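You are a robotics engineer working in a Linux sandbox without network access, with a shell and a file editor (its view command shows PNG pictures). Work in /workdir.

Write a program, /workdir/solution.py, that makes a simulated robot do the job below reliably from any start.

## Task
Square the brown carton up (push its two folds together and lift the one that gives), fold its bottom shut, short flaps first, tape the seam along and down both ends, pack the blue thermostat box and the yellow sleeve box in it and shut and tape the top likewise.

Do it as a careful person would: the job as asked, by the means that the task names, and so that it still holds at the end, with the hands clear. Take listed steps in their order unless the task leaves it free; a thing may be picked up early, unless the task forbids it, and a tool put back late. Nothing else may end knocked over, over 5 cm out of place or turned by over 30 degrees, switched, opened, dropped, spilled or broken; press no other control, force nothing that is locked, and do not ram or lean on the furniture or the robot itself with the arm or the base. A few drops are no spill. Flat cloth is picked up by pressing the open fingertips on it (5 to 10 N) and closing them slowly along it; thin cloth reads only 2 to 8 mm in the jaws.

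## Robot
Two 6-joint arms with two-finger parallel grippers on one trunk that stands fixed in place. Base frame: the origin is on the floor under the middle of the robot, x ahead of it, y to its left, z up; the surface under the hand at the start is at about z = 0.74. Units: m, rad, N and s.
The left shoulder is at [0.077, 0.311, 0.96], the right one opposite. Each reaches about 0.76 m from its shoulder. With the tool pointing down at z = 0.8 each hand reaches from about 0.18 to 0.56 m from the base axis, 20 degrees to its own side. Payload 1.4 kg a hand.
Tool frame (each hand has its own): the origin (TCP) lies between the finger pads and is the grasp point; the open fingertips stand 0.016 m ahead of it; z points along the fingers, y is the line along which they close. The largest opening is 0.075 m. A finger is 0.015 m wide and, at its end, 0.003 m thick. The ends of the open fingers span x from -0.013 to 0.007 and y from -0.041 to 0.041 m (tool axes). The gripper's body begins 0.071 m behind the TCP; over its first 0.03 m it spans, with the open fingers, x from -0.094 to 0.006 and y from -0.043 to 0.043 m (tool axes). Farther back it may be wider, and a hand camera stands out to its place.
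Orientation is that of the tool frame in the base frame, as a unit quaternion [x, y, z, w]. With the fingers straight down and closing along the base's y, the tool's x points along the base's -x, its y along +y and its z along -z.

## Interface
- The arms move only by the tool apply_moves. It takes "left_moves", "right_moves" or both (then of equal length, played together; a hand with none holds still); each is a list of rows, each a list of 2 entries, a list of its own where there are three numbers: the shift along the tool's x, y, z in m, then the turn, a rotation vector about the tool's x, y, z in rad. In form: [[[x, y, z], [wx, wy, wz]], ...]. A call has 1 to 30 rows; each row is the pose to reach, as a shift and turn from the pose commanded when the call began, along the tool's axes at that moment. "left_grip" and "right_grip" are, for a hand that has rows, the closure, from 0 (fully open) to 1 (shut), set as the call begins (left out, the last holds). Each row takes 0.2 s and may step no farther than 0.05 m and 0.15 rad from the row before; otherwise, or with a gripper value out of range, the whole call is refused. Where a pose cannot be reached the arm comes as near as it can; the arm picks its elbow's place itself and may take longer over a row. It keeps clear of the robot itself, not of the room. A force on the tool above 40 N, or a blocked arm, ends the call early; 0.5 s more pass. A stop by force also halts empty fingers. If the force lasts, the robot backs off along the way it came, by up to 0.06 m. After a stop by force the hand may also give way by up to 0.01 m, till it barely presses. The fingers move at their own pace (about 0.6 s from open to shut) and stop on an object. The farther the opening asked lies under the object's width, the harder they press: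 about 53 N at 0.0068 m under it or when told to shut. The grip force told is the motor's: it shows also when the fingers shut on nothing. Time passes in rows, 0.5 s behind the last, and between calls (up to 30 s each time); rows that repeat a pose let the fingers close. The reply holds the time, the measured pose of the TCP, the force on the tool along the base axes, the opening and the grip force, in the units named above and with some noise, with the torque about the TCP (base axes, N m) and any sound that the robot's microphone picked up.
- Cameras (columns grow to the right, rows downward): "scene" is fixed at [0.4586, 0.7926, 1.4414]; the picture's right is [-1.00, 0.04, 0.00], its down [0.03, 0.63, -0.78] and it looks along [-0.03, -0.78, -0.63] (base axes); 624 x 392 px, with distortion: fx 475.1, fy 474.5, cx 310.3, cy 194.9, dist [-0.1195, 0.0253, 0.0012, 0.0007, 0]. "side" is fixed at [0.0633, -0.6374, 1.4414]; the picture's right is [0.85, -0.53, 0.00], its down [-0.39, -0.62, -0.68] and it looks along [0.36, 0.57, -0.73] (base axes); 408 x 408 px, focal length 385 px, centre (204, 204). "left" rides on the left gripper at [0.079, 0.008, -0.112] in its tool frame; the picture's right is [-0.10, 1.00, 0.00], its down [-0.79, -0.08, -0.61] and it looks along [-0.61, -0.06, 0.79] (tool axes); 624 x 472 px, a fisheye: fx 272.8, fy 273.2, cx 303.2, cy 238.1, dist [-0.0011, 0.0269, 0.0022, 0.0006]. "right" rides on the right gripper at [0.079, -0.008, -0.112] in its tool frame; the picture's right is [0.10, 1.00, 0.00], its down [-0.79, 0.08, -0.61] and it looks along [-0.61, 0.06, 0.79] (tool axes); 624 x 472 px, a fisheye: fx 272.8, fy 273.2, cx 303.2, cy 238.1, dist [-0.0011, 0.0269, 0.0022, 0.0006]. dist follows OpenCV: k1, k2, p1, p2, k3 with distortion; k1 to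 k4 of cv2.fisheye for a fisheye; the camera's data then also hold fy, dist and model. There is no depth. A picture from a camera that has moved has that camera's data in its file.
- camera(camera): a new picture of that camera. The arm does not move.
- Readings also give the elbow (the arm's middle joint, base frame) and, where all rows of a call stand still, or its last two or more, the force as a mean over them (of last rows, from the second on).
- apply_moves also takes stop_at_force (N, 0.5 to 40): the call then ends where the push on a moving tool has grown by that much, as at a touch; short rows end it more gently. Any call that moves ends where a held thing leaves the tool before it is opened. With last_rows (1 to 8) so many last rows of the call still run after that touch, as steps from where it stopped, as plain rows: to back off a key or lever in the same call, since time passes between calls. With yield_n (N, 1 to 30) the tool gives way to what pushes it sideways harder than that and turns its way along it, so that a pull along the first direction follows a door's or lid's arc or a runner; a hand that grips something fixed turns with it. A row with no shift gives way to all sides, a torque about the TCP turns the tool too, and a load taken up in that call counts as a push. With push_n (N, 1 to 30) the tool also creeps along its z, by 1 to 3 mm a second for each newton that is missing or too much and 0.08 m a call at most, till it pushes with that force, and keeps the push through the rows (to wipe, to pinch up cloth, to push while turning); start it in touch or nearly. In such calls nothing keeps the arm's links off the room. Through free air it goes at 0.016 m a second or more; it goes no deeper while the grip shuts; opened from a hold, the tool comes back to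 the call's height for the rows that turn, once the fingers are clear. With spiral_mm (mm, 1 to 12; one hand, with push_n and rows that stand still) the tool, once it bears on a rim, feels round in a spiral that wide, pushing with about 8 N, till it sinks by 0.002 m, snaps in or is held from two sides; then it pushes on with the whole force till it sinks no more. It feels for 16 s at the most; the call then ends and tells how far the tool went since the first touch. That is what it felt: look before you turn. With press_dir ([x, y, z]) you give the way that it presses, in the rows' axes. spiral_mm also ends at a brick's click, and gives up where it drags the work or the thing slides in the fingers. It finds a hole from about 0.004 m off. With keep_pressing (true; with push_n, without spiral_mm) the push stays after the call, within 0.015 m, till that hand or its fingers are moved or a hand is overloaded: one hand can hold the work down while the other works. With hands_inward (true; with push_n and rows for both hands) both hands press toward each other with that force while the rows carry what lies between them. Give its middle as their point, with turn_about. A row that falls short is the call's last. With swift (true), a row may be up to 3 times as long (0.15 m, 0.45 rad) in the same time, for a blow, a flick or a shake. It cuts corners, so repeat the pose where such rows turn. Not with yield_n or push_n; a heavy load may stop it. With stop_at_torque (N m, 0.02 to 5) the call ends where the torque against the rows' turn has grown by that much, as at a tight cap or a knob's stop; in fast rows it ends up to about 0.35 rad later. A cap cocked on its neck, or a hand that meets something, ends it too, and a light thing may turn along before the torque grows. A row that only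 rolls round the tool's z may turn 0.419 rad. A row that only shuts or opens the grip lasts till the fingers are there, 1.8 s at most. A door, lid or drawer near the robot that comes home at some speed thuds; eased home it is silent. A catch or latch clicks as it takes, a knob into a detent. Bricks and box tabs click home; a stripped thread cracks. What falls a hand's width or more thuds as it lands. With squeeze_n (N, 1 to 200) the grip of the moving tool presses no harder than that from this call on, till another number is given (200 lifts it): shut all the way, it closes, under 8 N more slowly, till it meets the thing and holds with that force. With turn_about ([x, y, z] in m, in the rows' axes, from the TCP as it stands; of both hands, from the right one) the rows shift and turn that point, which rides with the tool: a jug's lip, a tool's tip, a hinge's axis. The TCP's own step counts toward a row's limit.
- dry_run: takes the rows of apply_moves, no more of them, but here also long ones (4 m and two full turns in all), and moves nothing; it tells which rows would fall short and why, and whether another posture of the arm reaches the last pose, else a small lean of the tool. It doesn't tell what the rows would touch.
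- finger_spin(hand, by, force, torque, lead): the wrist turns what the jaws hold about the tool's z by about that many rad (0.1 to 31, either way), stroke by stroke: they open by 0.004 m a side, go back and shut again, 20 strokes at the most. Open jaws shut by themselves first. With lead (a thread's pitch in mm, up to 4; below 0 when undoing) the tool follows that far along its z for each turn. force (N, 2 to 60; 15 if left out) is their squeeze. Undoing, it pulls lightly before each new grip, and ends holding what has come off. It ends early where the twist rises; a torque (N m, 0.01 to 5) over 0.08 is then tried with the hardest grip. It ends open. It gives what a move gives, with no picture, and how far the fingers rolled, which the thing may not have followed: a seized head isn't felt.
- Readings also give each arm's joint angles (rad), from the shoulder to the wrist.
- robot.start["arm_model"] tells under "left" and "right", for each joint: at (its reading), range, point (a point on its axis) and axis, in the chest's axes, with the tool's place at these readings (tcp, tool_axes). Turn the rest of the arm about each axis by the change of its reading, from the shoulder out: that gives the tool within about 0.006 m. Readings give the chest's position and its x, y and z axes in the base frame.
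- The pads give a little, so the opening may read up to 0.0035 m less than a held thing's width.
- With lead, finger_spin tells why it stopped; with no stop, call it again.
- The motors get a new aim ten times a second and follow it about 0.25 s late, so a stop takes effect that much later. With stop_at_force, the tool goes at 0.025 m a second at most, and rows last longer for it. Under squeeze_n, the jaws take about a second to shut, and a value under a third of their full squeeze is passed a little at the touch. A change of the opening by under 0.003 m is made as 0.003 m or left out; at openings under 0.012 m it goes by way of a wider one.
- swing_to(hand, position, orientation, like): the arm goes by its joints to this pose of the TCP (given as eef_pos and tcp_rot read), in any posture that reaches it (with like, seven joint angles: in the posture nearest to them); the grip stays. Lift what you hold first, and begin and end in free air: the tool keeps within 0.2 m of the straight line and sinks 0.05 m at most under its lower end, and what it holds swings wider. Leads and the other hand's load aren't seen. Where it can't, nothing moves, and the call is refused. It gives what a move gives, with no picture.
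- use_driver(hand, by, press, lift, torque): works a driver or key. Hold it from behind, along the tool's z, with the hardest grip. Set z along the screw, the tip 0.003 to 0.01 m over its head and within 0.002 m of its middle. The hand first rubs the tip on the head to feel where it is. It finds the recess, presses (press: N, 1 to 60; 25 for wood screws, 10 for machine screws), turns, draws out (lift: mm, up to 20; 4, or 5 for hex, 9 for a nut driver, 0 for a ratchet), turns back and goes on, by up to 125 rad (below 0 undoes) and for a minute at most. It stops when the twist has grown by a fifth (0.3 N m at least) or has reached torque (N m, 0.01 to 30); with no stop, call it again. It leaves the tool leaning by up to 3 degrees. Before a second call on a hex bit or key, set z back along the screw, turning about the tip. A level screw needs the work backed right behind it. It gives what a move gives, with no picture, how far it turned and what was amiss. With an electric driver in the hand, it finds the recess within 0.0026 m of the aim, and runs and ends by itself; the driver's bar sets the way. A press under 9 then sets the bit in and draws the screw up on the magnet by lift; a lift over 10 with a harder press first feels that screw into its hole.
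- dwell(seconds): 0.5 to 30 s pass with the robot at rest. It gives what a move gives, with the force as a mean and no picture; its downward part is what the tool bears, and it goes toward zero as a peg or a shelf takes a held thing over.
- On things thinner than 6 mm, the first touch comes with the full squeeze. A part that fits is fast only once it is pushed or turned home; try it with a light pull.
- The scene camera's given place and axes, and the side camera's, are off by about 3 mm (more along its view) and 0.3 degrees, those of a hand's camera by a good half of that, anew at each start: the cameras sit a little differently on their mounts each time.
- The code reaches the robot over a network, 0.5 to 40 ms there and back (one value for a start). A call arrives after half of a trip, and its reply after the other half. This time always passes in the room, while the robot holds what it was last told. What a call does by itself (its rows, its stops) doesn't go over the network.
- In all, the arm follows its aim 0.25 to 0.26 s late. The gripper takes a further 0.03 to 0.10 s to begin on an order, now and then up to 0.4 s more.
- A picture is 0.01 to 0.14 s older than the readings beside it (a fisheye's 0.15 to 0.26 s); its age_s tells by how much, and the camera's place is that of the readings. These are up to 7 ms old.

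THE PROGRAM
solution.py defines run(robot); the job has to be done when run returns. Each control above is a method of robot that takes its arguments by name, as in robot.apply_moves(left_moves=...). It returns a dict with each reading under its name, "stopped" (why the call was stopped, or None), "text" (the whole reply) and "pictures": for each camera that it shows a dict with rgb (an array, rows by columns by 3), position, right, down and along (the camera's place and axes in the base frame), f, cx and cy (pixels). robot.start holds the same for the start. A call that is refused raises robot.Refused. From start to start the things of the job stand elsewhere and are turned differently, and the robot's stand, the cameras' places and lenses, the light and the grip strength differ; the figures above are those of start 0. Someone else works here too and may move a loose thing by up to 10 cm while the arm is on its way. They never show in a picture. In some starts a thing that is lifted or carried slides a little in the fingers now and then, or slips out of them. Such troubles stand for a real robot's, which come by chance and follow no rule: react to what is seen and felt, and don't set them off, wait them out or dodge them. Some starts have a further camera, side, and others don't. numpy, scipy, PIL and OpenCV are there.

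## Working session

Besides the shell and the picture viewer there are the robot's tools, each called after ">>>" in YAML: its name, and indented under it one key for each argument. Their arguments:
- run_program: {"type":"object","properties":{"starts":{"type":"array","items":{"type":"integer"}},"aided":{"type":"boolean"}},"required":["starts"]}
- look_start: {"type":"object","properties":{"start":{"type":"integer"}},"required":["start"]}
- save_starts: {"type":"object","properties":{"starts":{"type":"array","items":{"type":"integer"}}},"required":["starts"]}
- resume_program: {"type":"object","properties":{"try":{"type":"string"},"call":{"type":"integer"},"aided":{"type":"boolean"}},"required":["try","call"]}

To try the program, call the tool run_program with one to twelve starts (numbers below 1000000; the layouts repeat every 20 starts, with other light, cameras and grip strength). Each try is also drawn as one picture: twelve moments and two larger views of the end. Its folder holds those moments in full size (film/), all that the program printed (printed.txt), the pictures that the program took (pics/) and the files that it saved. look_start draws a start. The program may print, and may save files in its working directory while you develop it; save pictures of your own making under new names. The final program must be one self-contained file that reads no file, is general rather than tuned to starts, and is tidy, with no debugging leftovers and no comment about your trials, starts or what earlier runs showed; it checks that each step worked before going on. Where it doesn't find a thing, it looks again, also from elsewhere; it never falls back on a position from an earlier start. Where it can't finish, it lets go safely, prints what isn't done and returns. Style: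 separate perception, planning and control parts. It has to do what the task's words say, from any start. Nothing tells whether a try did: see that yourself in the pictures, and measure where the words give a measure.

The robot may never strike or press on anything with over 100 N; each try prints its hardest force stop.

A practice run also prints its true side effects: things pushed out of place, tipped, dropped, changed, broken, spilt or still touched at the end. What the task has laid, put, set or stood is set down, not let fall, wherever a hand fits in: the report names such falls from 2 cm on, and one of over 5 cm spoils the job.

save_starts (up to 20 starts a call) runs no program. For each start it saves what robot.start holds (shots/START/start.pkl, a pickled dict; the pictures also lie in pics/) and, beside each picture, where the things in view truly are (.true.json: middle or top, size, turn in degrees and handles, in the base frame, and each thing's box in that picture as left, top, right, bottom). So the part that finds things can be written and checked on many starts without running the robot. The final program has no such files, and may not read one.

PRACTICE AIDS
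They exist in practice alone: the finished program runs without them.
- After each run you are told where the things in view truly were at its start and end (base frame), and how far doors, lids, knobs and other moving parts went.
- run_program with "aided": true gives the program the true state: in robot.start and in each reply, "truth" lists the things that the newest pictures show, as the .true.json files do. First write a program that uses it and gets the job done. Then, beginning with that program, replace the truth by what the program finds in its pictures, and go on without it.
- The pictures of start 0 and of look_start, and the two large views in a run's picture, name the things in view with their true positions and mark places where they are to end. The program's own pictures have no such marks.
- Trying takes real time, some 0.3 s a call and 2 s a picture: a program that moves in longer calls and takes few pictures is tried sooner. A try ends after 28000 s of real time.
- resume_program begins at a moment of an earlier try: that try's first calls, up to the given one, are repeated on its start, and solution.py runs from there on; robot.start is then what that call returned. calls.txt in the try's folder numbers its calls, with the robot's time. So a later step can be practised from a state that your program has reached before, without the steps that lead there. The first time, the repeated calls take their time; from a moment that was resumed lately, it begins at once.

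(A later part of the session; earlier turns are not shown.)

```bash
cd /workdir && cat src/a_geom.py src/b_things.py
```

```text
"""Erects a carton, packs two boxes in it and tapes it shut, with two arms.

The parts are geometry, perception, planning, control and the steps of the job.
Places are in the base frame, in metres and newtons. Angles that are written out are degrees.
"""
import re
from collections import namedtuple
from contextlib import suppress
from itertools import product

import cv2
import numpy as np
from scipy.optimize import least_squares
from scipy.spatial.transform import Rotation

# ---------------------------------------------------------------------------------------------
# Geometry
# ---------------------------------------------------------------------------------------------

DEG = np.pi / 180
TABLE = 0.74
X, Y, Z = np.eye(3)
DOWN = np.diag([-1.0, 1.0, -1.0])
HANDS = ("left", "right")
SIDE = {"left": 1.0, "right": -1.0}
OTHER = {"left": "right", "right": "left"}


class Trouble(Exception):
    """A step did not work."""


def unit(v):
    v = np.asarray(v, float)
    return v / (np.linalg.norm(v, axis=-1, keepdims=True) + 1e-12)


def about(axis, angle):
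    """Rotations about a coordinate axis (0, 1 or 2), for an angle or an array of them in rad."""
    i, j = (axis + 1) % 3, (axis + 2) % 3
    R = np.zeros(np.shape(angle) + (3, 3))
    R[..., axis, axis] = 1
    R[..., i, i] = R[..., j, j] = np.cos(angle)
    R[..., j, i] = np.sin(angle)
    R[..., i, j] = -R[..., j, i]
    return R


def rx(degrees):
    return about(0, degrees * DEG)


def ry(degrees):
    return about(1, degrees * DEG)


def rz(degrees):
    return about(2, degrees * DEG)


def sin(degrees):
    return np.sin(degrees * DEG)


def cos(degrees):
    return np.cos(degrees * DEG)


def wrap(degrees, period=360):
    return (degrees + period / 2) % period - period / 2


def from_rotvec(w):
    return Rotation.from_rotvec(w).as_matrix()


def to_rotvec(R):
    return Rotation.from_matrix(R).as_rotvec()


def frame(z, x):
    """The rotation with this z axis whose x axis is nearest to the one given."""
    z = unit(z)
    x = unit(np.asarray(x, float) - z * (z @ x))
    return np.column_stack([x, np.cross(z, x), z])


def heading(azimuth, dip=0.0):
    return np.array([cos(azimuth) * cos(dip), sin(azimuth) * cos(dip), -sin(dip)])


class Pose:
    """A place and an orientation; pose @ other composes poses or carries points."""

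    def __init__(self, p=(0, 0, 0), R=np.eye(3)):
        self.p, self.R = np.array(p, float), np.array(R, float)

    def __matmul__(self, other):
        if isinstance(other, Pose):
            return Pose(self.p + self.R @ other.p, self.R @ other.R)
        return self.p + np.asarray(other, float) @ self.R.T

    def inv(self):
        return Pose(-self.R.T @ self.p, self.R.T)

    def shifted(self, d):
        return Pose(self.p + d, self.R)

    def raised(self, dz):
        return self.shifted(Z * dz)

    def backed(self, distance):
        return self.shifted(-self.R[:, 2] * distance)

    def toward(self, other, share):
        turn = to_rotvec(self.R.T @ other.R)
        return Pose(self.p + share * (other.p - self.p), self.R @ from_rotvec(share * turn))

    def apart(self, other):
        """Distance and angle in degrees between two poses."""
        turn = np.linalg.norm(to_rotvec(self.R.T @ other.R))
        return np.linalg.norm(self.p - other.p), turn / DEG

    def near(self, other, distance, angle):
        return bool(np.all(np.less(self.apart(other), (distance, angle))))

    @property
    def yaw(self):
        return np.arctan2(self.R[1, 0], self.R[0, 0]) / DEG


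def on_table(x, y, yaw, z=0.0):
    return Pose([x, y, TABLE + z], rz(yaw))


# An arm has six joints, counted without the fixed third reading.

JOINT_LOW = np.array([-2.583, -1.535, 0.49, -1.535, 0.035, -2.059])
JOINT_HIGH = np.array([3.019, 2.059, 3.054, 1.535, 3.106, 2.059])
UPPER_ARM = np.array([0, 0, 0.264])
FOREARM = np.array([0.245, 0, 0.06])
WRIST = np.array([0, 0, -0.074])
HAND = np.array([0.044, 0, 0.1663])
FINGERTIP = np.array([0, 0, 0.016])
OPEN, AJAR = 0.075, 0.6
MOTOR_STIFFNESS = np.array([120, 120, 120, 13, 13, 10])
CARRYING_STIFFNESS = np.array([300, 300, 400, 14.5, 14.5, 9])
LINK_GIVE = np.array([0, 0.05, 0.06, 0.35, 0.5, 0]) * DEG
# How far an arm may truly be from its readings: joint angles, base, camera place, camera axes.
ARM_DOUBTS = np.array([0.5, 0.7, 0.6, 4, 1.6, 4] + [0.003] * 3 + [0.0017] * 3 + [0.2] * 3)


def row_of_spheres(a, b, count, radius):
    return [(*p, radius) for p in np.linspace(a, b, count)]


# The arm's bulk, as spheres (x, y, z, radius) in the frames of its links.
LINK_SPHERES = (
    np.array(row_of_spheres((0, 0, 0.05), UPPER_ARM, 5, 0.042)),
    np.array(row_of_spheres((0, 0.018, 0), (0.06, 0.018, 0.06), 2, 0.04)
             + row_of_spheres((0, -0.018, 0), (0.06, -0.018, 0.06), 2, 0.04)
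             + row_of_spheres((0.1, 0, 0.06), FOREARM, 5, 0.034)),
    np.array(row_of_spheres((0, 0, 0), WRIST, 3, 0.037) + [(0.05, 0, -0.074, 0.03)]))
BODY_SPHERES = np.array(
    [(x, y, -0.088, 0.021) for x in (-0.074, -0.044, -0.014) for y in (-0.024, 0.024)]
    + row_of_spheres((-0.044, 0, -0.12), (-0.044, 0, -0.175), 3, 0.033)
    + row_of_spheres((0.005, 0, -0.143), (0.055, 0, -0.132), 3, 0.009)
    + [(0.086, 0, -0.128, 0.021)])
FINGER_SPHERES = np.array([
    (0, 0.002, 0.009, 0.007), (-0.008, 0.006, -0.008, 0.011), (-0.008, 0.011, -0.03, 0.014),
    (-0.032, 0.011, -0.032, 0.013), (-0.011, 0.015, -0.055, 0.017),
    (-0.044, 0.015, -0.053, 0.017), (-0.078, 0.015, -0.056, 0.017)])


def hand_spheres(opening):
    finger = FINGER_SPHERES + [0, opening / 2, 0, 0]
    return np.vstack([finger, finger * [1, -1, 1, 1], BODY_SPHERES])


def nudged(pose, change):
    """A pose shifted (m) and turned (degrees) along its own axes."""
    return pose @ Pose(change[:3], from_rotvec(change[3:] * DEG))


def joint_margin(q):
    return np.minimum(q - JOINT_LOW, JOINT_HIGH - q).min(axis=-1)


class Arm:
    """An arm's kinematics in terms of its readings. Without errors (see ARM_DOUBTS) it is the
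    ideal arm that the robot itself reckons with; with them, the arm as it truly stands."""

    def __init__(self, hand, errors=None):
        self.hand, self.sign = hand, -SIDE[hand]
        self.base = np.array([0.06, 0.3 * SIDE[hand], 0.96])
        self.offsets, self.give, self.mount_error = np.zeros(6), np.zeros(6), np.zeros(6)
        if errors is not None:
            # The readings' place is true at the arm's home, whatever the joints' errors are.
            home = Pose([0.35, 0.3 * SIDE[hand], 0.95], DOWN)
            q = self.joints(home)
            self.offsets, self.give, self.mount_error = errors[:6] * DEG, LINK_GIVE, errors[9:]
            self.base = self.base + home.p - self.tool(q).p + errors[6:9]

    def links(self, q):
        """Origins and rotations of upper arm, forearm, wrist and tool, for arrays of angles."""
        q, s = np.asarray(q, float) + self.offsets, self.sign
        waist = about(2, s * q[..., 0])
        upper = waist @ about(1, q[..., 1])
        fore = upper @ about(1, q[..., 2] - np.pi / 2)
        wrist = fore @ about(1, q[..., 3] - np.pi / 2)
        tool = wrist @ about(0, -s * (q[..., 4] - np.pi / 2)) @ about(2, -s * q[..., 5]) @ DOWN
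        shoulder = self.base + 0.02 * waist[..., 0]
        elbow = shoulder + upper @ UPPER_ARM
        bend = elbow + fore @ FOREARM
        return (shoulder, upper), (elbow, fore), (bend, wrist), (
            bend + wrist @ WRIST + tool @ HAND, tool)

    def torques(self, q, loads):
        """Joint torques with which the hand exerts these (force, point) loads."""
        (shoulder, upper), (elbow, _), (bend, wrist), (_, tool) = self.links(q)
        s, centre = self.sign, bend + wrist @ WRIST
        points = np.array([self.base, shoulder, elbow, bend, centre, centre])
        axes = np.array([s * Z, *[upper[:, 1]] * 3, -s * wrist[:, 0], s * tool[:, 2]])
        return sum((np.cross(at - points, force) * axes).sum(axis=1) for force, at in loads)

    def sag(self, q):
        """How far the links give under the arm's own weight."""
        if not self.give.any():
            return 0
        tcp, tool = self.links(q)[3]
        torques = self.torques(q, [(-7 * Z, tcp + tool @ [-0.04, 0, -0.095])])
        return self.give * torques * [0, 3.9, 1.7, 1.5, 1, 0]

    def tool(self, q):
        return Pose(*self.links(q + self.sag(q))[3])

    def camera(self, q, mount):
        return nudged(self.tool(q) @ mount, self.mount_error)

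    def joints(self, pose):
        """Elbow-up readings for a tool pose; beyond reach the elbow is overstretched."""
        centre = pose.p - pose.R @ HAND - self.base
        waist = np.arctan2(centre[1], centre[0])
        M = about(2, -waist) @ pose.R @ DOWN
        pitch = np.arctan2(M[0, 2], M[2, 2])
        sway, roll = -np.arcsin(np.clip(M[1, 2], -1, 1)), np.arctan2(M[1, 0], M[1, 1])
        out = np.hypot(centre[0], centre[1]) - 0.02 - WRIST[2] * np.sin(pitch)
        up = centre[2] - WRIST[2] * np.cos(pitch)
        a, b = UPPER_ARM[2], np.linalg.norm(FOREARM)
        stretch = (out * out + up * up - a * a - b * b) / (2 * a * b)
        bend = np.arccos(np.clip(stretch, -1, 1)) - max(stretch - 1, 0)
        shoulder = np.arctan2(out, up) - np.arctan2(b * np.sin(bend), a + b * np.cos(bend))
        elbow, s = bend + np.arctan2(FOREARM[2], FOREARM[0]), self.sign
        q = np.array([s * waist, shoulder, elbow, pitch - shoulder - elbow + np.pi,
                      np.pi / 2 - s * sway, -s * roll]) - self.offsets
        return q - self.sag(q)

    def margin(self, q):
        """How far the joints are from their limits, in rad."""
        return np.minimum(joint_margin(q), joint_margin(q + self.offsets))

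    def reach(self, pose):
        """Readings for a pose. At the end of a joint's range the tool leans to get to its place."""
        q = self.joints(pose)
        if self.margin(q) > 0.02:
            return q
        low = JOINT_LOW + 0.02 + np.maximum(-self.offsets, 0)
        high = JOINT_HIGH - 0.02 - np.maximum(self.offsets, 0)

        def miss(q):
            tool = self.tool(q)
            return np.concatenate([tool.p - pose.p, 0.03 * to_rotvec(pose.R.T @ tool.R)])

        q = least_squares(miss, np.clip(q, low + 0.001, high - 0.001), bounds=(low, high)).x
        distance, angle = self.tool(q).apart(pose)
        if angle > 3: log("lean", self.hand, pose.p, distance, angle) #dev
        if distance > 0.015 or angle > 25:
            raise Trouble(f"a pose is out of the {self.hand} arm's reach")
        return q

    def spheres(self, q, tool_spheres):
        """Centres (..., n, 3) and radii (n) of the arm with the given spheres on its tool."""
        groups = LINK_SPHERES + (tool_spheres,)
        centres = [origin[..., None, :] + group[:, :3] @ np.swapaxes(R, -1, -2)
                   for (origin, R), group in zip(self.links(q), groups)]
        return np.concatenate(centres, axis=-2), np.concatenate([g[:, 3] for g in groups])


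IDEAL = {hand: Arm(hand) for hand in HANDS}


class Block:
    """A box with its pose at the middle."""

    def __init__(self, pose, size):
        self.pose, self.half = pose, np.array(size, float) / 2

    def distance(self, points):
        beyond = np.abs((points - self.pose.p) @ self.pose.R) - self.half
        return np.linalg.norm(np.maximum(beyond, 0), axis=-1) + np.minimum(beyond.max(axis=-1), 0)

    def corners(self):
        signs = [(x, y, z) for x in (-1, 1) for y in (-1, 1) for z in (-1, 1)]
        return self.pose @ (self.half * signs)

    def grown(self, border):
        return Block(self.pose, 2 * (self.half + border))

    def spheres(self):
        """Spheres (x, y, z, radius) that roughly fill it."""
        radius = np.clip(self.half.min(), 0.01, 0.02)
        reaches = np.maximum(self.half - 0.8 * radius, 0)
        grid = product(*[np.linspace(-r, r, int(np.ceil(1.2 * r / radius - 0.3)) + 1) * (r > radius / 4)
                         for r in reaches])
        return np.array([(*(self.pose @ point), radius) for point in grid])


SHELF = Block(Pose([0.045, 0, 0.825]), [0.254, 0.864, 0.062])
SHOULDERS = [Block(Pose([0.065, 0.3 * side, 0.93]), [0.11, 0.09, 0.14]) for side in (1, -1)]
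MAST = Block(Pose([-0.06, 0, 1.3]), [0.07, 0.07, 0.9])


# ---------------------------------------------------------------------------------------------
# The things of the job, as sets of blocks with a few named measures
# ---------------------------------------------------------------------------------------------

class Thing:
    """Something on the table or, with the tool's pose as its origin, in a hand.

    Its measures are attributes; but() gives a changed copy. blocks() are the parts that have its
    colour, solids() all that an arm could run into. 'doubts' tells which measures may have changed
    since it was last seen, and by about how much; 'play' tells the same while it is in a hand.
    """

    origin = Pose(Z * TABLE)
    x = y = z = yaw = pitch = roll = 0.0
    doubts = {"x": 0.02, "y": 0.02, "yaw": 8}

    def __init__(self, **measures):
        self.__dict__.update(measures)

    def but(self, **measures):
        return type(self)(**{**self.__dict__, **measures})

    @property
    def base(self):
        turn = rz(self.yaw) @ ry(self.pitch) @ rx(self.roll)
        return self.origin @ Pose([self.x, self.y, self.z], turn)

    def at(self, pose):
        """A copy with its base at this pose."""
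        local = self.origin.inv() @ pose
        angles = Rotation.from_matrix(local.R).as_euler("ZYX", degrees=True)
        return self.but(**dict(zip(("x", "y", "z", "yaw", "pitch", "roll"), [*local.p, *angles])))

    def moved_from(self, other):
        """How far it lies from another estimate; a degree counts as 2 mm."""
        distance, angle = self.base.apart(other.base)
        return distance + 0.002 * angle

    def fallen(self):
        """The ways in which it may lie after a fall."""
        return [self]

    def solids(self):
        return self.blocks()

    def probes(self):
        """Points in its base frame, and whether they show its colour (1) or not (-1)."""
        blocks = self.blocks()
        areas = np.array([np.sort(block.half)[1:].prod() for block in blocks])
        rng = np.random.default_rng(0)
        points = [block.pose @ (block.half * 0.95 * np.sin(rng.uniform(-1.6, 1.6, (count, 3))))
                  for block, count in zip(blocks, np.ceil(70 * areas / areas.sum()).astype(int))]
        points = self.base.inv() @ np.vstack(points)
        return points, np.ones(len(points))


BOX_SIZE = np.array([0.135, 0.054, 0.04])


class Box(Thing):
    """One of the boxes to pack, with x along it."""

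    on_side = False
    squeeze, weight, centre = 24, 2.0, Z * BOX_SIZE[2] / 2
    play = {"x": 0.012, "y": 0.002, "z": 0.008, "yaw": 2, "pitch": 10}

    @property
    def size(self):
        return BOX_SIZE[[0, 2, 1]] if self.on_side else BOX_SIZE

    @property
    def thickness(self):
        return self.size[1]

    def fallen(self):
        return [self.but(on_side=False), self.but(on_side=True)]

    def blocks(self):
        return [Block(self.base @ Pose(Z * self.size[2] / 2), self.size)]

    def grasps(self, tilts=(0, -15, 15, -30, 30, -45, -55), shifts=(0, -0.025, 0.025)):
        """The tool's poses across it, the plainest first."""
        styles = sorted(product((0, 180), tilts, shifts),
                        key=lambda style: abs(style[1]) + 1300 * abs(style[2]))
        return [Pose(R=rz(turn)) @ Pose([shift, 0, self.size[2] - 0.011], ry(tilt) @ DOWN)
                for turn, tilt, shift in styles]

    def tipping_edges(self):
        """The y of the edges over which it can be laid flat."""
        return self.thickness / 2, -self.thickness / 2


HANDLE, HANDLE_SIZE = np.array([-0.0888, -0.017, 0.029]), np.array([0.13, 0.0215, 0.032])
ROLL = np.array([0.0353, 0.0093, 0.029])
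ROLLER = np.array([0.1415, -0.05, 0.029])
HUB_RADIUS = 0.0365


class Gun(Thing):
    """The tape gun, with x from the handle to the nose. It is known by its red. It lies on its side
    plate unless a fall has left it 'rolled' onto an edge or onto its other side."""

    name, colour, rolled = "tape gun", "red", 0
    squeeze, weight, centre = 200, 5.0, np.array([0.018, 0, 0.029])
    play = {"x": 0.008, "y": 0.002, "z": 0.005, "yaw": 2, "pitch": 8, "roll": 2}
    HEIGHTS_AND_PITCHES = {0: (0.029, 0), 180: (0.027, -5), 90: (0.046, -7), -90: (0.05, -21)}

    @property
    def on_side(self):
        return abs(self.rolled) == 90

    @property
    def thickness(self):
        return HANDLE_SIZE[2 if self.on_side else 1]

    @property
    def pose(self):
        height, pitch = self.HEIGHTS_AND_PITCHES[self.rolled]
        return self.base @ Pose(Z * height, ry(pitch) @ rx(self.rolled)) @ Pose(-Z * ROLL[2])

    def fallen(self):
        return [self.but(rolled=rolled) for rolled in self.HEIGHTS_AND_PITCHES]

    def blocks(self):
        pose, across = self.pose, 2 * HUB_RADIUS * 0.987
        hub = [Block(pose @ Pose(ROLL + Z * 0.023, rz(turn)), [across, across * 0.199, 0.001])
               for turn in np.arange(0, 180, 22.5)]
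        if self.rolled == 180:
            hub = [Block(pose @ Pose(ROLL + [0, 0.012 + width / 2, -0.023]), [length, width, 0.001])
                   for length, width in ((0.064, 0.008), (0.05, 0.016), (0.028, 0.023))]
        return hub + [Block(pose @ Pose(HANDLE), HANDLE_SIZE - 0.004 * (1 - axis))
                      for axis in (X, Y, Z)]

    def solids(self):
        pose = self.pose
        roll = [Block(pose @ Pose(ROLL, rz(turn)), [0.107, 0.044, 0.058])
                for turn in (0, 45, 90, 135)]
        return roll + [Block(pose @ Pose([0.113, -0.037, 0.029]), [0.081, 0.05, 0.058]),
                       Block(pose @ Pose(HANDLE), HANDLE_SIZE)]

    def grasp(self, dip, camera=-1, along=-0.064, depth=0.003):
        """The tool's pose across the handle, with its camera toward the nose (1) or away (-1)."""
        handle = self.base.inv() @ self.pose @ Pose([along, *HANDLE[1:]], rx(-self.rolled))
        return handle @ Pose(-Z * depth, frame(heading(0, dip), camera * X))

    def grasps(self):
        return ([self.grasp(dip, camera) for dip in (76, 62, 90) for camera in (-1, 1)]
                + [self.grasp(52), self.grasp(42), self.grasp(105, 1, -0.07)]
                + [self.grasp(120, 1, -0.08), self.grasp(132, 1, -0.095)])

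    def tipping_edges(self):
        return [np.sign(self.rolled) * ROLL[2]]


class Leaflet(Thing):
    """The instruction board, leaning back from its foot. It is known by its brown drawings."""

    name, colour = "leaflet", "card"
    DRAWINGS = ((0.152, 0.195, 0.07, 0.05), (0.05, 0.195, 0.08, 0.03), (-0.15, 0.242, 0.06, 0.025),
                (0.057, 0.087, 0.06, 0.02), (-0.043, 0.075, 0.075, 0.05),
                (-0.145, 0.067, 0.085, 0.062))
    BLANKS = [(0, y, z) for y in np.linspace(-0.19, 0.19, 9) for z in (0.015, 0.14, 0.285)]

    @property
    def board(self):
        return self.base @ Pose(R=ry(28))

    def blocks(self):
        return [Block(self.board @ Pose([0, y, z]), [0.001, width, height])
                for y, z, width, height in self.DRAWINGS]

    def solids(self):
        return [Block(self.board @ Pose([0.01, 0, 0.152]), [0.024, 0.42, 0.304]),
                Block(self.base @ Pose([0.135, 0, 0.07]), [0.12, 0.42, 0.14])]

    def probes(self):
        points, signs = super().probes()
        blanks = self.base.inv() @ self.board @ self.BLANKS
        return np.vstack([points, blanks]), np.concatenate([signs, -np.ones(len(blanks))])


LENGTH, WIDTH, HEIGHT, FLAP, CARD = 0.21, 0.15, 0.101, 0.075, 0.0036
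FLAPS = ("near", "left", "far", "right")


class Carton(Thing):
    """The tube of four walls with its flaps.

    Its own frame has x across, y along the seam and z along the tube, toward the four flaps that
    are being worked on. These are named as seen from the robot and bent inward by so many degrees;
    'under' is the bend of the four at the other end. 'wall' is 90 when it is square. It lies with
    its z toward the robot, or stands.
    """

    lying, wall, under, sway = False, 90.0, 0.0, 0.0
    near = left = far = right = 0.0
    name, colour = "carton", "card"

    @property
    def upright(self):
        return self.under > 45 and not self.lying

    @property
    def shut(self):
        return min(self.near, self.far) > 80

    @property
    def doubts(self):
        loose = {name: 8 for name in FLAPS if getattr(self, name) < 90}
        doubts = dict(Thing.doubts) if self.lying else {**Thing.doubts, **loose}
        if self.under < 45 and not self.lying:
            doubts["sway"] = 3
        if self.under < 45 and self.wall > 5 and loose:
            doubts["wall"] = 11
        return doubts

    @property
    def pose(self):
        if self.lying:
            return self.base @ Pose(Z * (CARD + WIDTH * sin(self.wall) / 2), ry(-90))
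        below = FLAP if self.under < 45 else CARD / 2
        return self.base @ Pose(Z * below, ry(self.sway)) @ Pose(Z * HEIGHT / 2)

    @property
    def rim(self):
        """The frame at the middle of the long flaps' hinges."""
        return self.pose @ Pose(Z * HEIGHT / 2)

    def walls(self):
        """For each wall its length and its frame: x outward, y along it."""
        h, s = WIDTH * sin(self.wall) / 2, WIDTH * cos(self.wall) / 2
        walls = {"near": (LENGTH, (-h, s), 180), "far": (LENGTH, (h, -s), 0),
                 "left": (WIDTH, (0, LENGTH / 2), self.wall),
                 "right": (WIDTH, (0, -LENGTH / 2), self.wall + 180)}
        pose = self.pose
        return {name: (length, pose @ Pose([*at, 0], rz(turn)) @ Pose(X * CARD / 2))
                for name, (length, at, turn) in walls.items()}

    def hinge(self, name):
        """The frame on a flap's hinge: x outward, z along the unbent flap."""
        length, wall = self.walls()[name]
        return wall @ Pose(Z * (HEIGHT / 2 - CARD * (length == WIDTH)))

    def flap(self, name, bend):
        """The same frame, turned with the flap."""
        return self.hinge(name) @ Pose(R=ry(-bend))

    def sheared(self, wall, fixed):
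        """A copy with another wall angle, in which the named wall has stayed in its place."""
        other = self.but(wall=wall)
        shift = self.walls()[fixed][1].p - other.walls()[fixed][1].p
        return other.but(x=self.x + shift[0], y=self.y + shift[1])

    def sprung(self):
        """A copy in which folded flaps have sprung back."""
        return self.but(**{name: min(getattr(self, name), 48.0) for name in FLAPS})

    def blocks(self):
        blocks = []
        for name, (length, wall) in self.walls().items():
            half = HEIGHT / 2 - CARD * (length == WIDTH)
            blocks.append(Block(wall, [CARD, length, 2 * half]))
            for end, bend in ((np.eye(3), getattr(self, name)), (rx(180), self.under)):
                hinge = wall @ Pose(end[:, 2] * half, end @ ry(-bend))
                blocks.append(Block(hinge @ Pose(Z * FLAP / 2), [CARD, length - 0.005, FLAP]))
        return blocks

    def hull(self):
        """One block round it."""
        pose = self.pose
        corners = pose.inv() @ np.vstack([block.corners() for block in self.blocks()])
        low, high = corners.min(axis=0), corners.max(axis=0)
        return Block(pose @ Pose((low + high) / 2), high - low)
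```

```bash
cd /workdir && cat src/c_see.py src/d_plan.py
```

```text
# ---------------------------------------------------------------------------------------------
# Perception
# ---------------------------------------------------------------------------------------------

def ramp(value, low, high):
    return np.clip((value - low) / (high - low), 0, 1)


def smooth(image, sigma):
    return cv2.GaussianBlur(image, (0, 0), sigma)


def lookup(image, uv):
    """An image's values at pixel positions (..., 2), interpolated; 0 outside of it."""
    flat = np.asarray(uv, np.float32).reshape(-1, 2)
    count = len(flat)
    flat = np.pad(flat, ((0, -count % 256 + 256), (0, 0))).reshape(-1, 256, 2)
    values = cv2.remap(image, flat, None, cv2.INTER_LINEAR)
    return values.ravel()[:count].reshape(np.shape(uv)[:-1])


def cast(origin, rays, blocks):
    """How far each ray runs to the first block; infinity where it meets none."""
    reach = np.full(rays.shape[:-1], np.inf)
    for block in blocks:
        local = rays @ block.pose.R + 1e-12
        middle = ((block.pose.p - origin) @ block.pose.R) / local
        half = block.half / np.abs(local)
        enter, leave = (middle - half).max(axis=-1), (middle + half).min(axis=-1)
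        reach = np.where((enter < leave) & (enter > 0), np.minimum(reach, enter), reach)
    return reach


FINGER_HULL = np.array([
    (x, y, z) for x, thickness, z in ((0.007, 0.003, 0.016), (-0.01, 0.003, 0.016),
                                      (0.007, 0.02, -0.03), (0.007, 0.032, -0.06),
                                      (0.007, 0.032, -0.075), (-0.094, 0.032, -0.055))
    for y in (0, thickness)])
HOUSING_HULL = np.array([(x, y, z) for x in (0.012, -0.094) for y in (-0.05, 0.05)
                         for z in (-0.066, -0.11, -0.2)])


class Picture:
    """A picture with its lens, the camera's pose and how well that is known (m, degrees).

    'spheres' (centres, radii) and 'screens' (blocks) are what may stand in the way of the view.
    """

    def __init__(self, name, data, camera, doubt, spheres):
        self.name, self.camera, self.doubt = name, camera, doubt
        self.spheres, self.screens = spheres, []
        self.data = data #dev
        self.fisheye = data.get("model") == "fisheye"
        self.focal = np.array([data["f"], data.get("fy") or data["f"]], float)
        self.middle = np.array([data["cx"], data["cy"]], float)
        self.dist = np.zeros(5) if data.get("dist") is None else np.array(data["dist"], float)
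        self.rgb = smooth(np.asarray(data["rgb"], np.float32), 0.6)
        rows, columns = np.indices(self.rgb.shape[:2])
        self.usable = np.ones(rows.shape, np.float32)
        if self.fisheye:
            self.usable[np.hypot(columns - self.middle[0], rows - self.middle[1]) > 305] = 0
        self.maps = {}
        self._balance()

    def _balance(self):
        """Colour as warmth (red over blue) and greenness, both nought for the picture's greys."""
        r, g, b = np.log(np.moveaxis(self.rgb, -1, 0) + 4)
        warm, green = r - b, g - (r + b) / 2
        self.light = self.rgb.max(axis=-1)
        grey = (np.abs(warm) < 0.25) & (np.abs(green) < 0.06) & (np.abs(self.light - 140) < 100)
        if grey.sum() > 2000:
            warm, green = warm - np.median(warm[grey]), green - np.median(green[grey])
        self.warm, self.green = warm, green

    def hide(self, points, border=5):
        """Marks the outline round these points as not to be used."""
        outline = cv2.convexHull(self.project(points).round().astype(np.int32))
        cv2.fillConvexPoly(self.usable, outline, 0)
        cv2.polylines(self.usable, [outline], True, 0, 2 * border)

    def hide_gripper(self, tool, opening):
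        self.hide(tool @ HOUSING_HULL)
        for side in (1, -1):
            self.hide(tool @ ((FINGER_HULL + Y * opening / 2) * [1, side, 1]))

    def project(self, points, camera=None):
        camera = camera or self.camera
        x, y, z = np.moveaxis((points - camera.p) @ camera.R, -1, 0)
        k = self.dist
        if self.fisheye:
            radius = np.hypot(x, y) + 1e-12
            angle = np.minimum(np.arctan2(radius, z), 1.6)
            scale = angle * np.polyval([*k[3::-1], 1], angle ** 2) / radius
            return self.middle + self.focal * np.stack([x * scale, y * scale], axis=-1)
        x, y = x / np.maximum(z, 1e-3), y / np.maximum(z, 1e-3)
        return self.middle + self.focal * self._distort(np.stack([x, y], axis=-1))

    def _distort(self, xy):
        k, (x, y) = self.dist, np.moveaxis(xy, -1, 0)
        r2 = np.minimum(x * x + y * y, 1.2)
        gain = 1 + r2 * (k[0] + r2 * (k[1] + r2 * k[4]))
        return np.stack([x * gain + 2 * k[2] * x * y + k[3] * (r2 + 2 * x * x),
                         y * gain + k[2] * (r2 + 2 * y * y) + 2 * k[3] * x * y], axis=-1)

    def rays(self, uv, camera=None):
        seen = (np.asarray(uv, float) - self.middle) / self.focal
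        if self.fisheye:
            angle = radius = np.linalg.norm(seen, axis=-1, keepdims=True) + 1e-12
            for _ in range(6):
                angle = radius / np.polyval([*self.dist[3::-1], 1], angle ** 2)
            local = np.concatenate([seen / radius * np.sin(angle), np.cos(angle)], axis=-1)
        else:
            xy = seen
            for _ in range(8):
                xy = xy + seen - self._distort(xy)
            local = unit(np.concatenate([xy, np.ones_like(xy[..., :1])], axis=-1))
        return local @ (camera or self.camera).R.T

    def clear_view(self, points, camera=None):
        """Whether these points are in the picture with nothing before them."""
        camera = camera or self.camera
        distance = np.linalg.norm(points - camera.p, axis=-1)
        rays = unit(points - camera.p)
        clear = lookup(self.usable, self.project(points, camera)) > 0.99
        clear &= cast(camera.p, rays, [SHELF, MAST] + self.screens) > distance
        centres, radii = self.spheres[0] - camera.p, self.spheres[1] + 0.008
        along = rays @ centres.T
        hit = ((centres ** 2).sum(axis=-1) - along ** 2 < radii ** 2) & (along > 0)
        return clear & ~(hit & (along < distance[..., None] + radii)).any(axis=-1)

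    def on_level(self, uv, height):
        """Where the rays through these pixels meet a level plane, 2 m away at the most."""
        rays = self.rays(uv)
        drop = np.maximum(self.camera.p[2] - height, 0.05)
        return self.camera.p + rays * np.minimum(drop / np.maximum(-rays[..., 2], 1e-3), 2)[..., None]

    def evidence(self, colour):
        """For each pixel 1 if it has the colour, -1 if not, 0 if it shows something known."""
        rows, columns = np.indices(self.usable.shape)[:, 2::4, 2::4]
        clear = self.clear_view(self.on_level(np.stack([columns, rows], axis=-1), TABLE))
        return (2 * self.map(colour) - 1) * cv2.resize(np.float32(clear), self.usable.shape[::-1])

    def map(self, colour):
        """For each pixel, how much it looks like this colour, from 0 to 1."""
        if colour not in self.maps:
            self.maps[colour] = COLOURS[colour](self).astype(np.float32)
        return self.maps[colour]


def card_colour(p):
    return ramp(p.warm, 0.17, 0.37) * ramp(np.abs(p.green - 0.045), 0.2, 0.12)


def red_colour(p):
    return ramp(-p.green, 0.1, 0.26) * ramp(p.warm, 0.15, 0.3)


def filled(colour):
    """A colour map with the white labels inside its patches filled in."""
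    mask = cv2.dilate((colour > 0.5).astype(np.uint8), np.ones((3, 3)))
    hulls = np.zeros_like(mask)
    for contour in cv2.findContours(mask, cv2.RETR_EXTERNAL, cv2.CHAIN_APPROX_SIMPLE)[0]:
        cv2.fillConvexPoly(hulls, cv2.convexHull(contour), 1)
    return np.maximum(colour, cv2.erode(hulls, np.ones((3, 3))))


def blue_colour(p):
    return filled(ramp(-p.warm, 0.18, 0.45) * ramp(np.abs(p.green), 0.25, 0.15) * (p.light > 30))


def yellow_colour(p):
    return filled(ramp(p.warm, 0.18, 0.45) * ramp(p.green / np.maximum(p.warm, 0.3), 0.2, 0.27))


COLOURS = {"card": card_colour, "red": red_colour, "blue": blue_colour, "yellow": yellow_colour}
EDGE_SPACING = 7.0


def outline(picture, camera, blocks):
    """Samples of the blocks' common outline: block numbers, points in the blocks' own frames,
    and the directions, square to the line of sight, that lead out of the outline."""
    numbers, spots, outward = [], [], []
    for number, block in enumerate(blocks):
        eye = block.pose.inv() @ camera.p
        for axis in range(3):
            i, j = (axis + 1) % 3, (axis + 2) % 3
            for a, b in ((1, 1), (1, -1), (-1, 1), (-1, -1)):
                if (a * eye[i] > block.half[i]) == (b * eye[j] > block.half[j]):
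                    continue
                middle, along = np.zeros(3), np.eye(3)[axis]
                middle[[i, j]] = a * block.half[i], b * block.half[j]
                ends = unit([middle - eye + along * block.half[axis] * s for s in (1, -1)])
                count = int(np.linalg.norm(ends[0] - ends[1]) * picture.focal[0] / EDGE_SPACING)
                normal = unit(np.cross(along, middle - eye))
                normal = block.pose.R @ normal * np.sign(normal @ middle)
                for share in (np.arange(count) + 0.5) / max(count, 1):
                    numbers.append(number)
                    spots.append(middle + along * block.half[axis] * (2 * share - 1))
                    outward.append(normal)
    numbers, spots = np.array(numbers, int), np.reshape(spots, (-1, 3))
    outward = np.reshape(outward, (-1, 3))
    points = place_spots(blocks, numbers, spots)
    keep = picture.clear_view(points, camera)
    for pixels in (0.2, 3.0):
        beside = unit(points - camera.p) + outward * pixels / picture.focal[0]
        keep &= np.isinf(cast(camera.p, beside, blocks))
    return numbers[keep], spots[keep], outward[keep]


def place_spots(blocks, numbers, spots):
    origins = np.array([block.pose.p for block in blocks])[numbers]
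    rotations = np.array([block.pose.R for block in blocks])[numbers]
    return origins + np.einsum("nij,nj->ni", rotations, spots)


def find_edges(picture, camera, colour, points, outward, reach):
    """Looks along the outward directions for where the colour ends. Returns the normals, in the
    camera's frame, of the planes of sight through the edges, and which of them were found."""
    depth = 4
    steps = np.arange(-reach - depth, reach + depth + 1) / picture.focal[0]
    sight = unit(points - camera.p)
    uv = picture.project(camera.p + sight[:, None] + outward[:, None] * steps[:, None], camera)
    profile, usable = lookup(picture.map(colour), uv), lookup(picture.usable, uv) > 0.99
    windows = np.lib.stride_tricks.sliding_window_view(profile, 2 * depth + 1, axis=1)
    whole = np.lib.stride_tricks.sliding_window_view(usable, 2 * depth + 1, axis=1).all(axis=-1)
    drop = (windows[..., :depth].mean(axis=-1) - windows[..., depth + 1:].mean(axis=-1)) * whole
    offsets = np.arange(-reach, reach + 1)
    best = np.argmax(drop - 0.25 * np.abs(offsets) / reach, axis=1)
    rows = np.arange(len(best))
    window = windows[rows, best]
    inner, outer = window[:, :2].mean(axis=1), window[:, -2:].mean(axis=1)
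    share = np.clip((window - outer[:, None]) / np.maximum(inner - outer, 0.2)[:, None], 0, 1)
    angle = (offsets[best] + share.sum(axis=1) - depth - 0.5) / picture.focal[0]
    return unit(outward - sight * angle[:, None]) @ camera.R, drop[rows, best] > 0.5


class Fit:
    """Fits a thing's outline to pictures. 'doubts' names the measures that may change, and by how
    much; each camera may shift within its own doubt.

    Afterward: thing, cameras, errors (of the measures), for each picture the edge samples that are
    'seen' and that 'match' an edge of the thing's colour, and the 'quality', their ratio over all.
    """

    EDGE_NOISE = 2.5
    further_doubts = ()

    def __init__(self, thing, doubts, pictures, reaches=(16, 10, 6, 4)):
        self.guess, self.names, self.pictures = thing, list(doubts), pictures
        self.scale = np.concatenate([list(doubts.values()), self.further_doubts]
                                    + [np.repeat(p.doubt, 3) for p in pictures])
        state = np.zeros(len(self.scale))
        for reach in reaches:
            edges = self._measure(state, reach)
            state = self._solve(state, edges, reach)
        self.thing, self.cameras = self._thing(state), self._cameras(state)
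        errors = np.sqrt(np.diag(np.linalg.inv(self.information))) * self.scale
        self.errors = dict(zip(self.names, errors))
        misses = self._misses(self.thing.blocks(), self.cameras, edges)
        self.match = np.array([(np.abs(miss) < 2.5).sum() for miss in misses])
        self.quality = self.match.sum() / max(self.seen.sum(), 1)

    def _thing(self, state):
        return self.guess.but(**{name: getattr(self.guess, name) + change
                                 for name, change in zip(self.names, state * self.scale)})

    def _mounted_cameras(self, further):
        return [picture.camera for picture in self.pictures]

    def _cameras(self, state):
        further, shifts = np.split((state * self.scale)[len(self.names):],
                                   [len(self.further_doubts)])
        return [nudged(camera, shift)
                for camera, shift in zip(self._mounted_cameras(further), shifts.reshape(-1, 6))]

    def _measure(self, state, reach):
        blocks, edges, seen = self._thing(state).blocks(), [], []
        for picture, camera in zip(self.pictures, self._cameras(state)):
            numbers, spots, outward = outline(picture, camera, blocks)
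            points = place_spots(blocks, numbers, spots)
            planes, found = find_edges(picture, camera, self.guess.colour, points, outward, reach)
            edges.append((numbers[found], spots[found], planes[found]))
            seen.append(len(found))
        self.seen = np.array(seen)
        return edges

    def _misses(self, blocks, cameras, edges):
        """For each picture, how many pixels each sample lies off its edge."""
        return [(unit(place_spots(blocks, numbers, spots) - camera.p) @ camera.R * planes).sum(axis=1)
                * picture.focal[0]
                for picture, camera, (numbers, spots, planes) in zip(self.pictures, cameras, edges)]

    def _solve(self, state, edges, reach):
        blocks, cameras = self._thing(state).blocks(), self._cameras(state)
        misses, slopes = np.concatenate(self._misses(blocks, cameras, edges)), []
        for k, varied in enumerate(state + np.eye(len(state)) * 0.01):
            scene = (self._thing(varied).blocks(), cameras) if k < len(self.names) else (
                blocks, self._cameras(varied))
            slopes.append((np.concatenate(self._misses(*scene, edges)) - misses) / 0.01)
        slopes, change = np.array(slopes), np.zeros(len(state))
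        for width in np.geomspace(2 * reach, max(reach / 3, 1.5), 8):
            weights = 1 / (1 + ((misses + change @ slopes) / width) ** 2) ** 2
            weighted = slopes * weights / self.EDGE_NOISE ** 2
            self.information = weighted @ slopes.T + np.eye(len(state))
            change = -np.linalg.solve(self.information, weighted @ misses + state)
        return state + change


class Calibration(Fit):
    """A fit that also finds one arm's errors, from its camera's pictures in several postures.
    Afterward 'arm' is the arm as it truly stands."""

    further_doubts = ARM_DOUBTS

    def __init__(self, hand, thing, doubts, pictures):
        self.hand = hand
        super().__init__(thing, doubts, pictures, (44, 30, 18, 10, 6, 4))

    def _mounted_cameras(self, further):
        self.arm = Arm(self.hand, further)
        return [self.arm.camera(p.joints, p.mount) if p.name == self.hand else p.camera
                for p in self.pictures]


def search(thing, pictures, distance=np.inf, turn=180.0):
    """Finds where on the table, within a distance and a turn of its present place, the thing best
    covers pixels of its colour. Returns it and the share of its probes that agree, per picture."""
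    points, signs = thing.probes()
    maps = [picture.evidence(thing.colour) for picture in pictures]
    rng = np.random.default_rng(0)

    def offsets(yaws):
        return points @ np.swapaxes(rz(yaws), -1, -2) + Z * (TABLE + thing.z)

    def allowed(places):
        x, y, yaw = places.T
        return places[(np.hypot(x - thing.x, y - thing.y) <= distance) & (np.abs(x - 0.52) < 0.36)
                      & (np.abs(y + 0.2) < 0.62) & (np.abs(wrap(yaw - thing.yaw)) <= turn)]

    def agreement(places):
        world = offsets(places[:, 2]) + (places * [1, 1, 0])[:, None]
        return np.array([(lookup(evidence, picture.project(world)) * signs).mean(axis=1)
                         for picture, evidence in zip(pictures, maps)])

    places = [np.array([[thing.x, thing.y, thing.yaw]])]
    for picture, evidence in zip(pictures, maps):
        pixels = np.argwhere(evidence > 0.3)[:, ::-1]
        if len(pixels):
            yaws = thing.yaw + rng.uniform(-turn, turn, 8000)
            probes = offsets(yaws)[np.arange(len(yaws)), rng.choice(np.flatnonzero(signs > 0), 8000)]
            spots = picture.on_level(rng.choice(pixels, len(yaws)), probes[:, 2]) - probes
            places.append(allowed(np.column_stack([spots[:, :2], yaws]))[:700])
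    places = np.vstack(places)
    for spread in (1, 0.6, 0.3, 0.15):
        best = places[np.argsort(-agreement(places).sum(axis=0))[:int(60 * spread)]]
        scatter = rng.normal(size=(500, 3)) * spread * [0.015, 0.015, 8]
        places = np.vstack([best, allowed(rng.choice(best, 500) + scatter)])
    scores = agreement(places)
    best = np.argmax(scores.sum(axis=0))
    return thing.but(**dict(zip(("x", "y", "yaw"), places[best]))), scores[:, best]


def tape_contrast(carton, pictures, tail):
    """How much more orange than the card beside it the tape's track looks, at stations along the
    seam and so far down both ends. It is minus infinity where no picture shows a station."""
    ends = [((0, side * (LENGTH / 2 + CARD), -depth), side * Y)
            for side, depth in product((-1, 1), np.linspace(0.012, tail, 3))]
    seam = [((0, y, CARD / 2), Z) for y in np.linspace(-0.095, 0.095, 11)]
    stations, normals = np.swapaxes(ends + seam, 0, 1)
    rim, best = carton.rim, -np.inf
    for picture, side in product(pictures, (1, -1)):
        tape, card = (rim @ (stations + side * across * X) for across in (0.01, 0.045))
        facing = (unit(picture.camera.p - tape) @ rim.R * normals).sum(axis=1) > 0.4
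        seen = facing & picture.clear_view(tape) & picture.clear_view(card)
        warmth = lookup(smooth(picture.warm, 1.2), picture.project(np.array([tape, card])))
        best = np.maximum(best, np.where(seen, warmth[0] - warmth[1], -np.inf))
    return best


# ---------------------------------------------------------------------------------------------
# Planning
# ---------------------------------------------------------------------------------------------

WANTED_GAP = 0.025
MAST_ZONE = MAST.grown(0.018)
HAND_SPHERES = len(hand_spheres(0))


class Room:
    """What one arm has to keep clear of: the table, the robot, blocks and the other arm, which is
    given as its room and its joint angles."""

    def __init__(self, arm, tool_spheres, blocks, other=None):
        self.arm, self.tool_spheres, self.blocks, self.other = arm, tool_spheres, blocks, other

    def true_and_reckoned(self, q):
        """The arm's spheres as it truly stands with what it holds, and as the robot reckons them."""
        return (self.arm.spheres(q, self.tool_spheres),
                IDEAL[self.arm.hand].spheres(q, self.tool_spheres[:HAND_SPHERES]))

    def gap(self, q, table=TABLE):
        """The least distance to anything, for arrays of joint angles."""
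        true, reckoned = own = self.true_and_reckoned(q)
        gaps = [(true[0][..., 2] - true[1]).min(axis=-1) - table]
        for (centres, radii), blocks in ((true, self.blocks + [SHELF]), (reckoned, [SHELF, MAST_ZONE])):
            gaps += [(block.distance(centres) - radii).min(axis=-1) for block in blocks]
        centres, radii = reckoned[0][..., -HAND_SPHERES:, :], reckoned[1][-HAND_SPHERES:]
        gaps += [(block.distance(centres) - radii).min(axis=-1) for block in SHOULDERS]
        if self.other:
            gaps.append(gap_between(own, self.other[0].true_and_reckoned(self.other[1])))
        return np.min(gaps, axis=0)

    def gap_to(self, q, other, other_q):
        return gap_between(self.true_and_reckoned(q), other.true_and_reckoned(other_q))


def gap_between(one_arm, other_arm):
    gaps = []
    for (a, a_radii), (b, b_radii) in zip(one_arm, other_arm):
        squares = ((a ** 2).sum(axis=-1)[..., None] + (b ** 2).sum(axis=-1)[..., None, :]
                   - 2 * a @ np.swapaxes(b, -1, -2))
        apart = np.sqrt(np.maximum(squares, 0)) - a_radii[:, None] - b_radii
        gaps.append(apart.min(axis=(-1, -2)))
    return np.minimum(*gaps)


def ease(rooms, ways):
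    """How easily the arms take their poses, stage by stage: the least of all gaps (the fingers may
    touch the table) and of the joints' margins, counted as gaps."""
    q = {hand: np.array([rooms[hand].arm.joints(pose) for pose in way]) for hand, way in ways.items()}
    margin = min(rooms[hand].arm.margin(q[hand]).min() for hand in ways)
    worst = min(np.interp(margin, (-1, -0.12, 0.05, 1), (-0.03, 0, 0.005, 0.1)),
                *[rooms[hand].gap(q[hand], TABLE - 0.025).min() for hand in ways])
    if len(ways) == 2:
        worst = min(worst, rooms["left"].gap_to(q["left"], rooms["right"], q["right"]).min())
    return worst


def choose(options, rate, what, enough=0.02, least=0.0):
    """The first option that rates high enough, or else the best."""
    best, best_rating = None, least
    for option in options:
        rating = rate(option)
        if rating > best_rating:
            best, best_rating = option, rating
        if rating >= enough:
            break
    if best is None:
        raise Trouble(f"the arms have no room to {what}")
    log("choose", what, best if isinstance(best, tuple) and np.isscalar(best[0]) else "", round(best_rating, 3)) #dev
    return best


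def sample_routes(knots, count):
    """Evenly spread joint angles (routes, count, 6) along routes (routes, knots, 6)."""
    legs = np.abs(np.diff(knots, axis=1)).max(axis=-1) + 1e-6
    marks = np.cumsum(legs, axis=1) - legs
    along = np.linspace(0, 1, count)[None] * legs.sum(axis=1)[:, None]
    shares = np.clip((along[:, :, None] - marks[:, None]) / legs[:, None], 0, 1)
    return knots[:, :1] + shares @ np.diff(knots, axis=1)


Route = namedtuple("Route", "lack length knots")


class RouteSearch:
    """A random search for joint-space knots from a start to a goal."""

    def __init__(self, room, start, goal):
        self.room, self.rng = room, np.random.default_rng(0)
        self.ends = [(q, room.gap(q) - 0.003) for q in (start, goal)]
        self.best = self.direct = self._rated(np.array([start, goal]))

    def _lacks(self, knots, count):
        """By how much each route falls short of the gap that it should keep."""
        q, needed = sample_routes(knots, count), WANTED_GAP
        for end, gap in self.ends:
            needed = np.minimum(needed, gap + 0.03 * np.abs(q - end).max(axis=-1))
        return (needed - self.room.gap(q)).max(axis=1, initial=0)

    def _lengths(self, knots):
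        """How far the joints turn and, above all, how far the hand and its load travel."""
        tcp, tool = self.room.arm.links(sample_routes(knots, 12))[3]
        places = tcp + tool @ self.room.tool_spheres[:, :3].mean(axis=0)
        return sum(np.linalg.norm(np.diff(way, axis=1), axis=-1).sum(axis=1)
                   for way in (knots, 10 * places))

    def _rated(self, knots):
        return Route(self._lacks(knots[None], 80)[0], self._lengths(knots[None])[0], knots)

    def improve(self, vias, spread):
        """Tries routes with so many knots on the way, scattered round the best one."""
        middle = self.best.knots
        if len(middle) != vias + 2:
            middle = sample_routes(middle[None], vias + 2)[0]
        scatter = self.rng.normal(size=(300, vias + 2, 6)) * [0.7, 0.7, 0.7, 1, 1, 1]
        knots = np.clip(middle + spread * scatter, JOINT_LOW + 0.15, JOINT_HIGH - 0.15)
        knots[:, [0, -1]] = self.direct.knots
        knots = knots[np.argsort(self._lengths(knots))[:160]]
        for route in map(self._rated, knots[np.argsort(self._lacks(knots, 14), kind="stable")[:20]]):
            self.best = min(self.best, route, key=lambda r: (r.lack, r.length))
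            if route.lack == 0:
                break


def find_route(room, start, goal):
    """Knots that keep clear, on as short a way as is found."""
    routes = RouteSearch(room, start, goal)
    for vias, spread in ((1, 0.15), (2, 0.12), (3, 0.1), (1, 0.45), (2, 0.3), (3, 0.08), (2, 0.55),
                         (3, 0.4), (3, 0.7), (3, 0.15)):
        if routes.best.lack > 0:
            routes.improve(vias, spread)
    if routes.best.lack > 0.012:
        raise Trouble(f"there is no clear way for the {room.arm.hand} arm")
    for spread in (0.25, 0.2, 0.15, 0.1, 0.1):
        if routes.best.length > 1.25 * routes.direct.length:
            routes.improve(len(routes.best.knots) - 2, spread)
    return routes.best.knots


def viewpoints(room, mount, target, near=0.2, far=0.42, steepness=35, aside=0.4):
    """Clear postures in which the hand's camera has the target in view, above its fingers.
    Returns their joint angles and the camera's places."""
    low, high = [-1.2, -0.6, 0.7, -1.2, 0.35, -1.85], [1.3, 1.5, 2.4, 1.35, 2.8, 1.85]
    q = np.random.default_rng(0).uniform(low, high, (70000, 6))
    tcp, tool = room.arm.links(q)[3]
    places = tcp + tool @ mount.p
    distance = np.linalg.norm(target - places, axis=1)
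    sight = np.einsum("nij,ni->nj", tool @ mount.R, unit(target - places))
    good = ((distance > near) & (distance < far) & (sight[:, 2] > 0)
            & (places[:, 2] - target[2] > distance * sin(steepness))
            & (np.abs(sight[:, 0]) < aside) & (np.abs(sight[:, 1] + 0.3) < 0.17))
    q, places = q[good], places[good]
    clear = (room.gap(q) > 0.045) & np.isinf(cast(target, places - target, [SHELF]))
    if not clear.any():
        raise Trouble(f"the {room.arm.hand} hand finds no place to look from")
    return q[clear], places[clear]


def spread_out(postures, start, count):
    """Some postures that differ much from each other, each followed by the nearest."""
    chosen = [postures[np.argmin(np.linalg.norm(postures - start, axis=1))]]
    while len(chosen) < count:
        apart = np.linalg.norm(postures[:, None] - chosen, axis=-1).min(axis=1)
        chosen.append(postures[np.argmax(apart)])
    tour = [start]
    while chosen:
        tour.append(chosen.pop(np.argmin(np.linalg.norm(chosen - tour[-1], axis=1))))
    return tour[1:]
```

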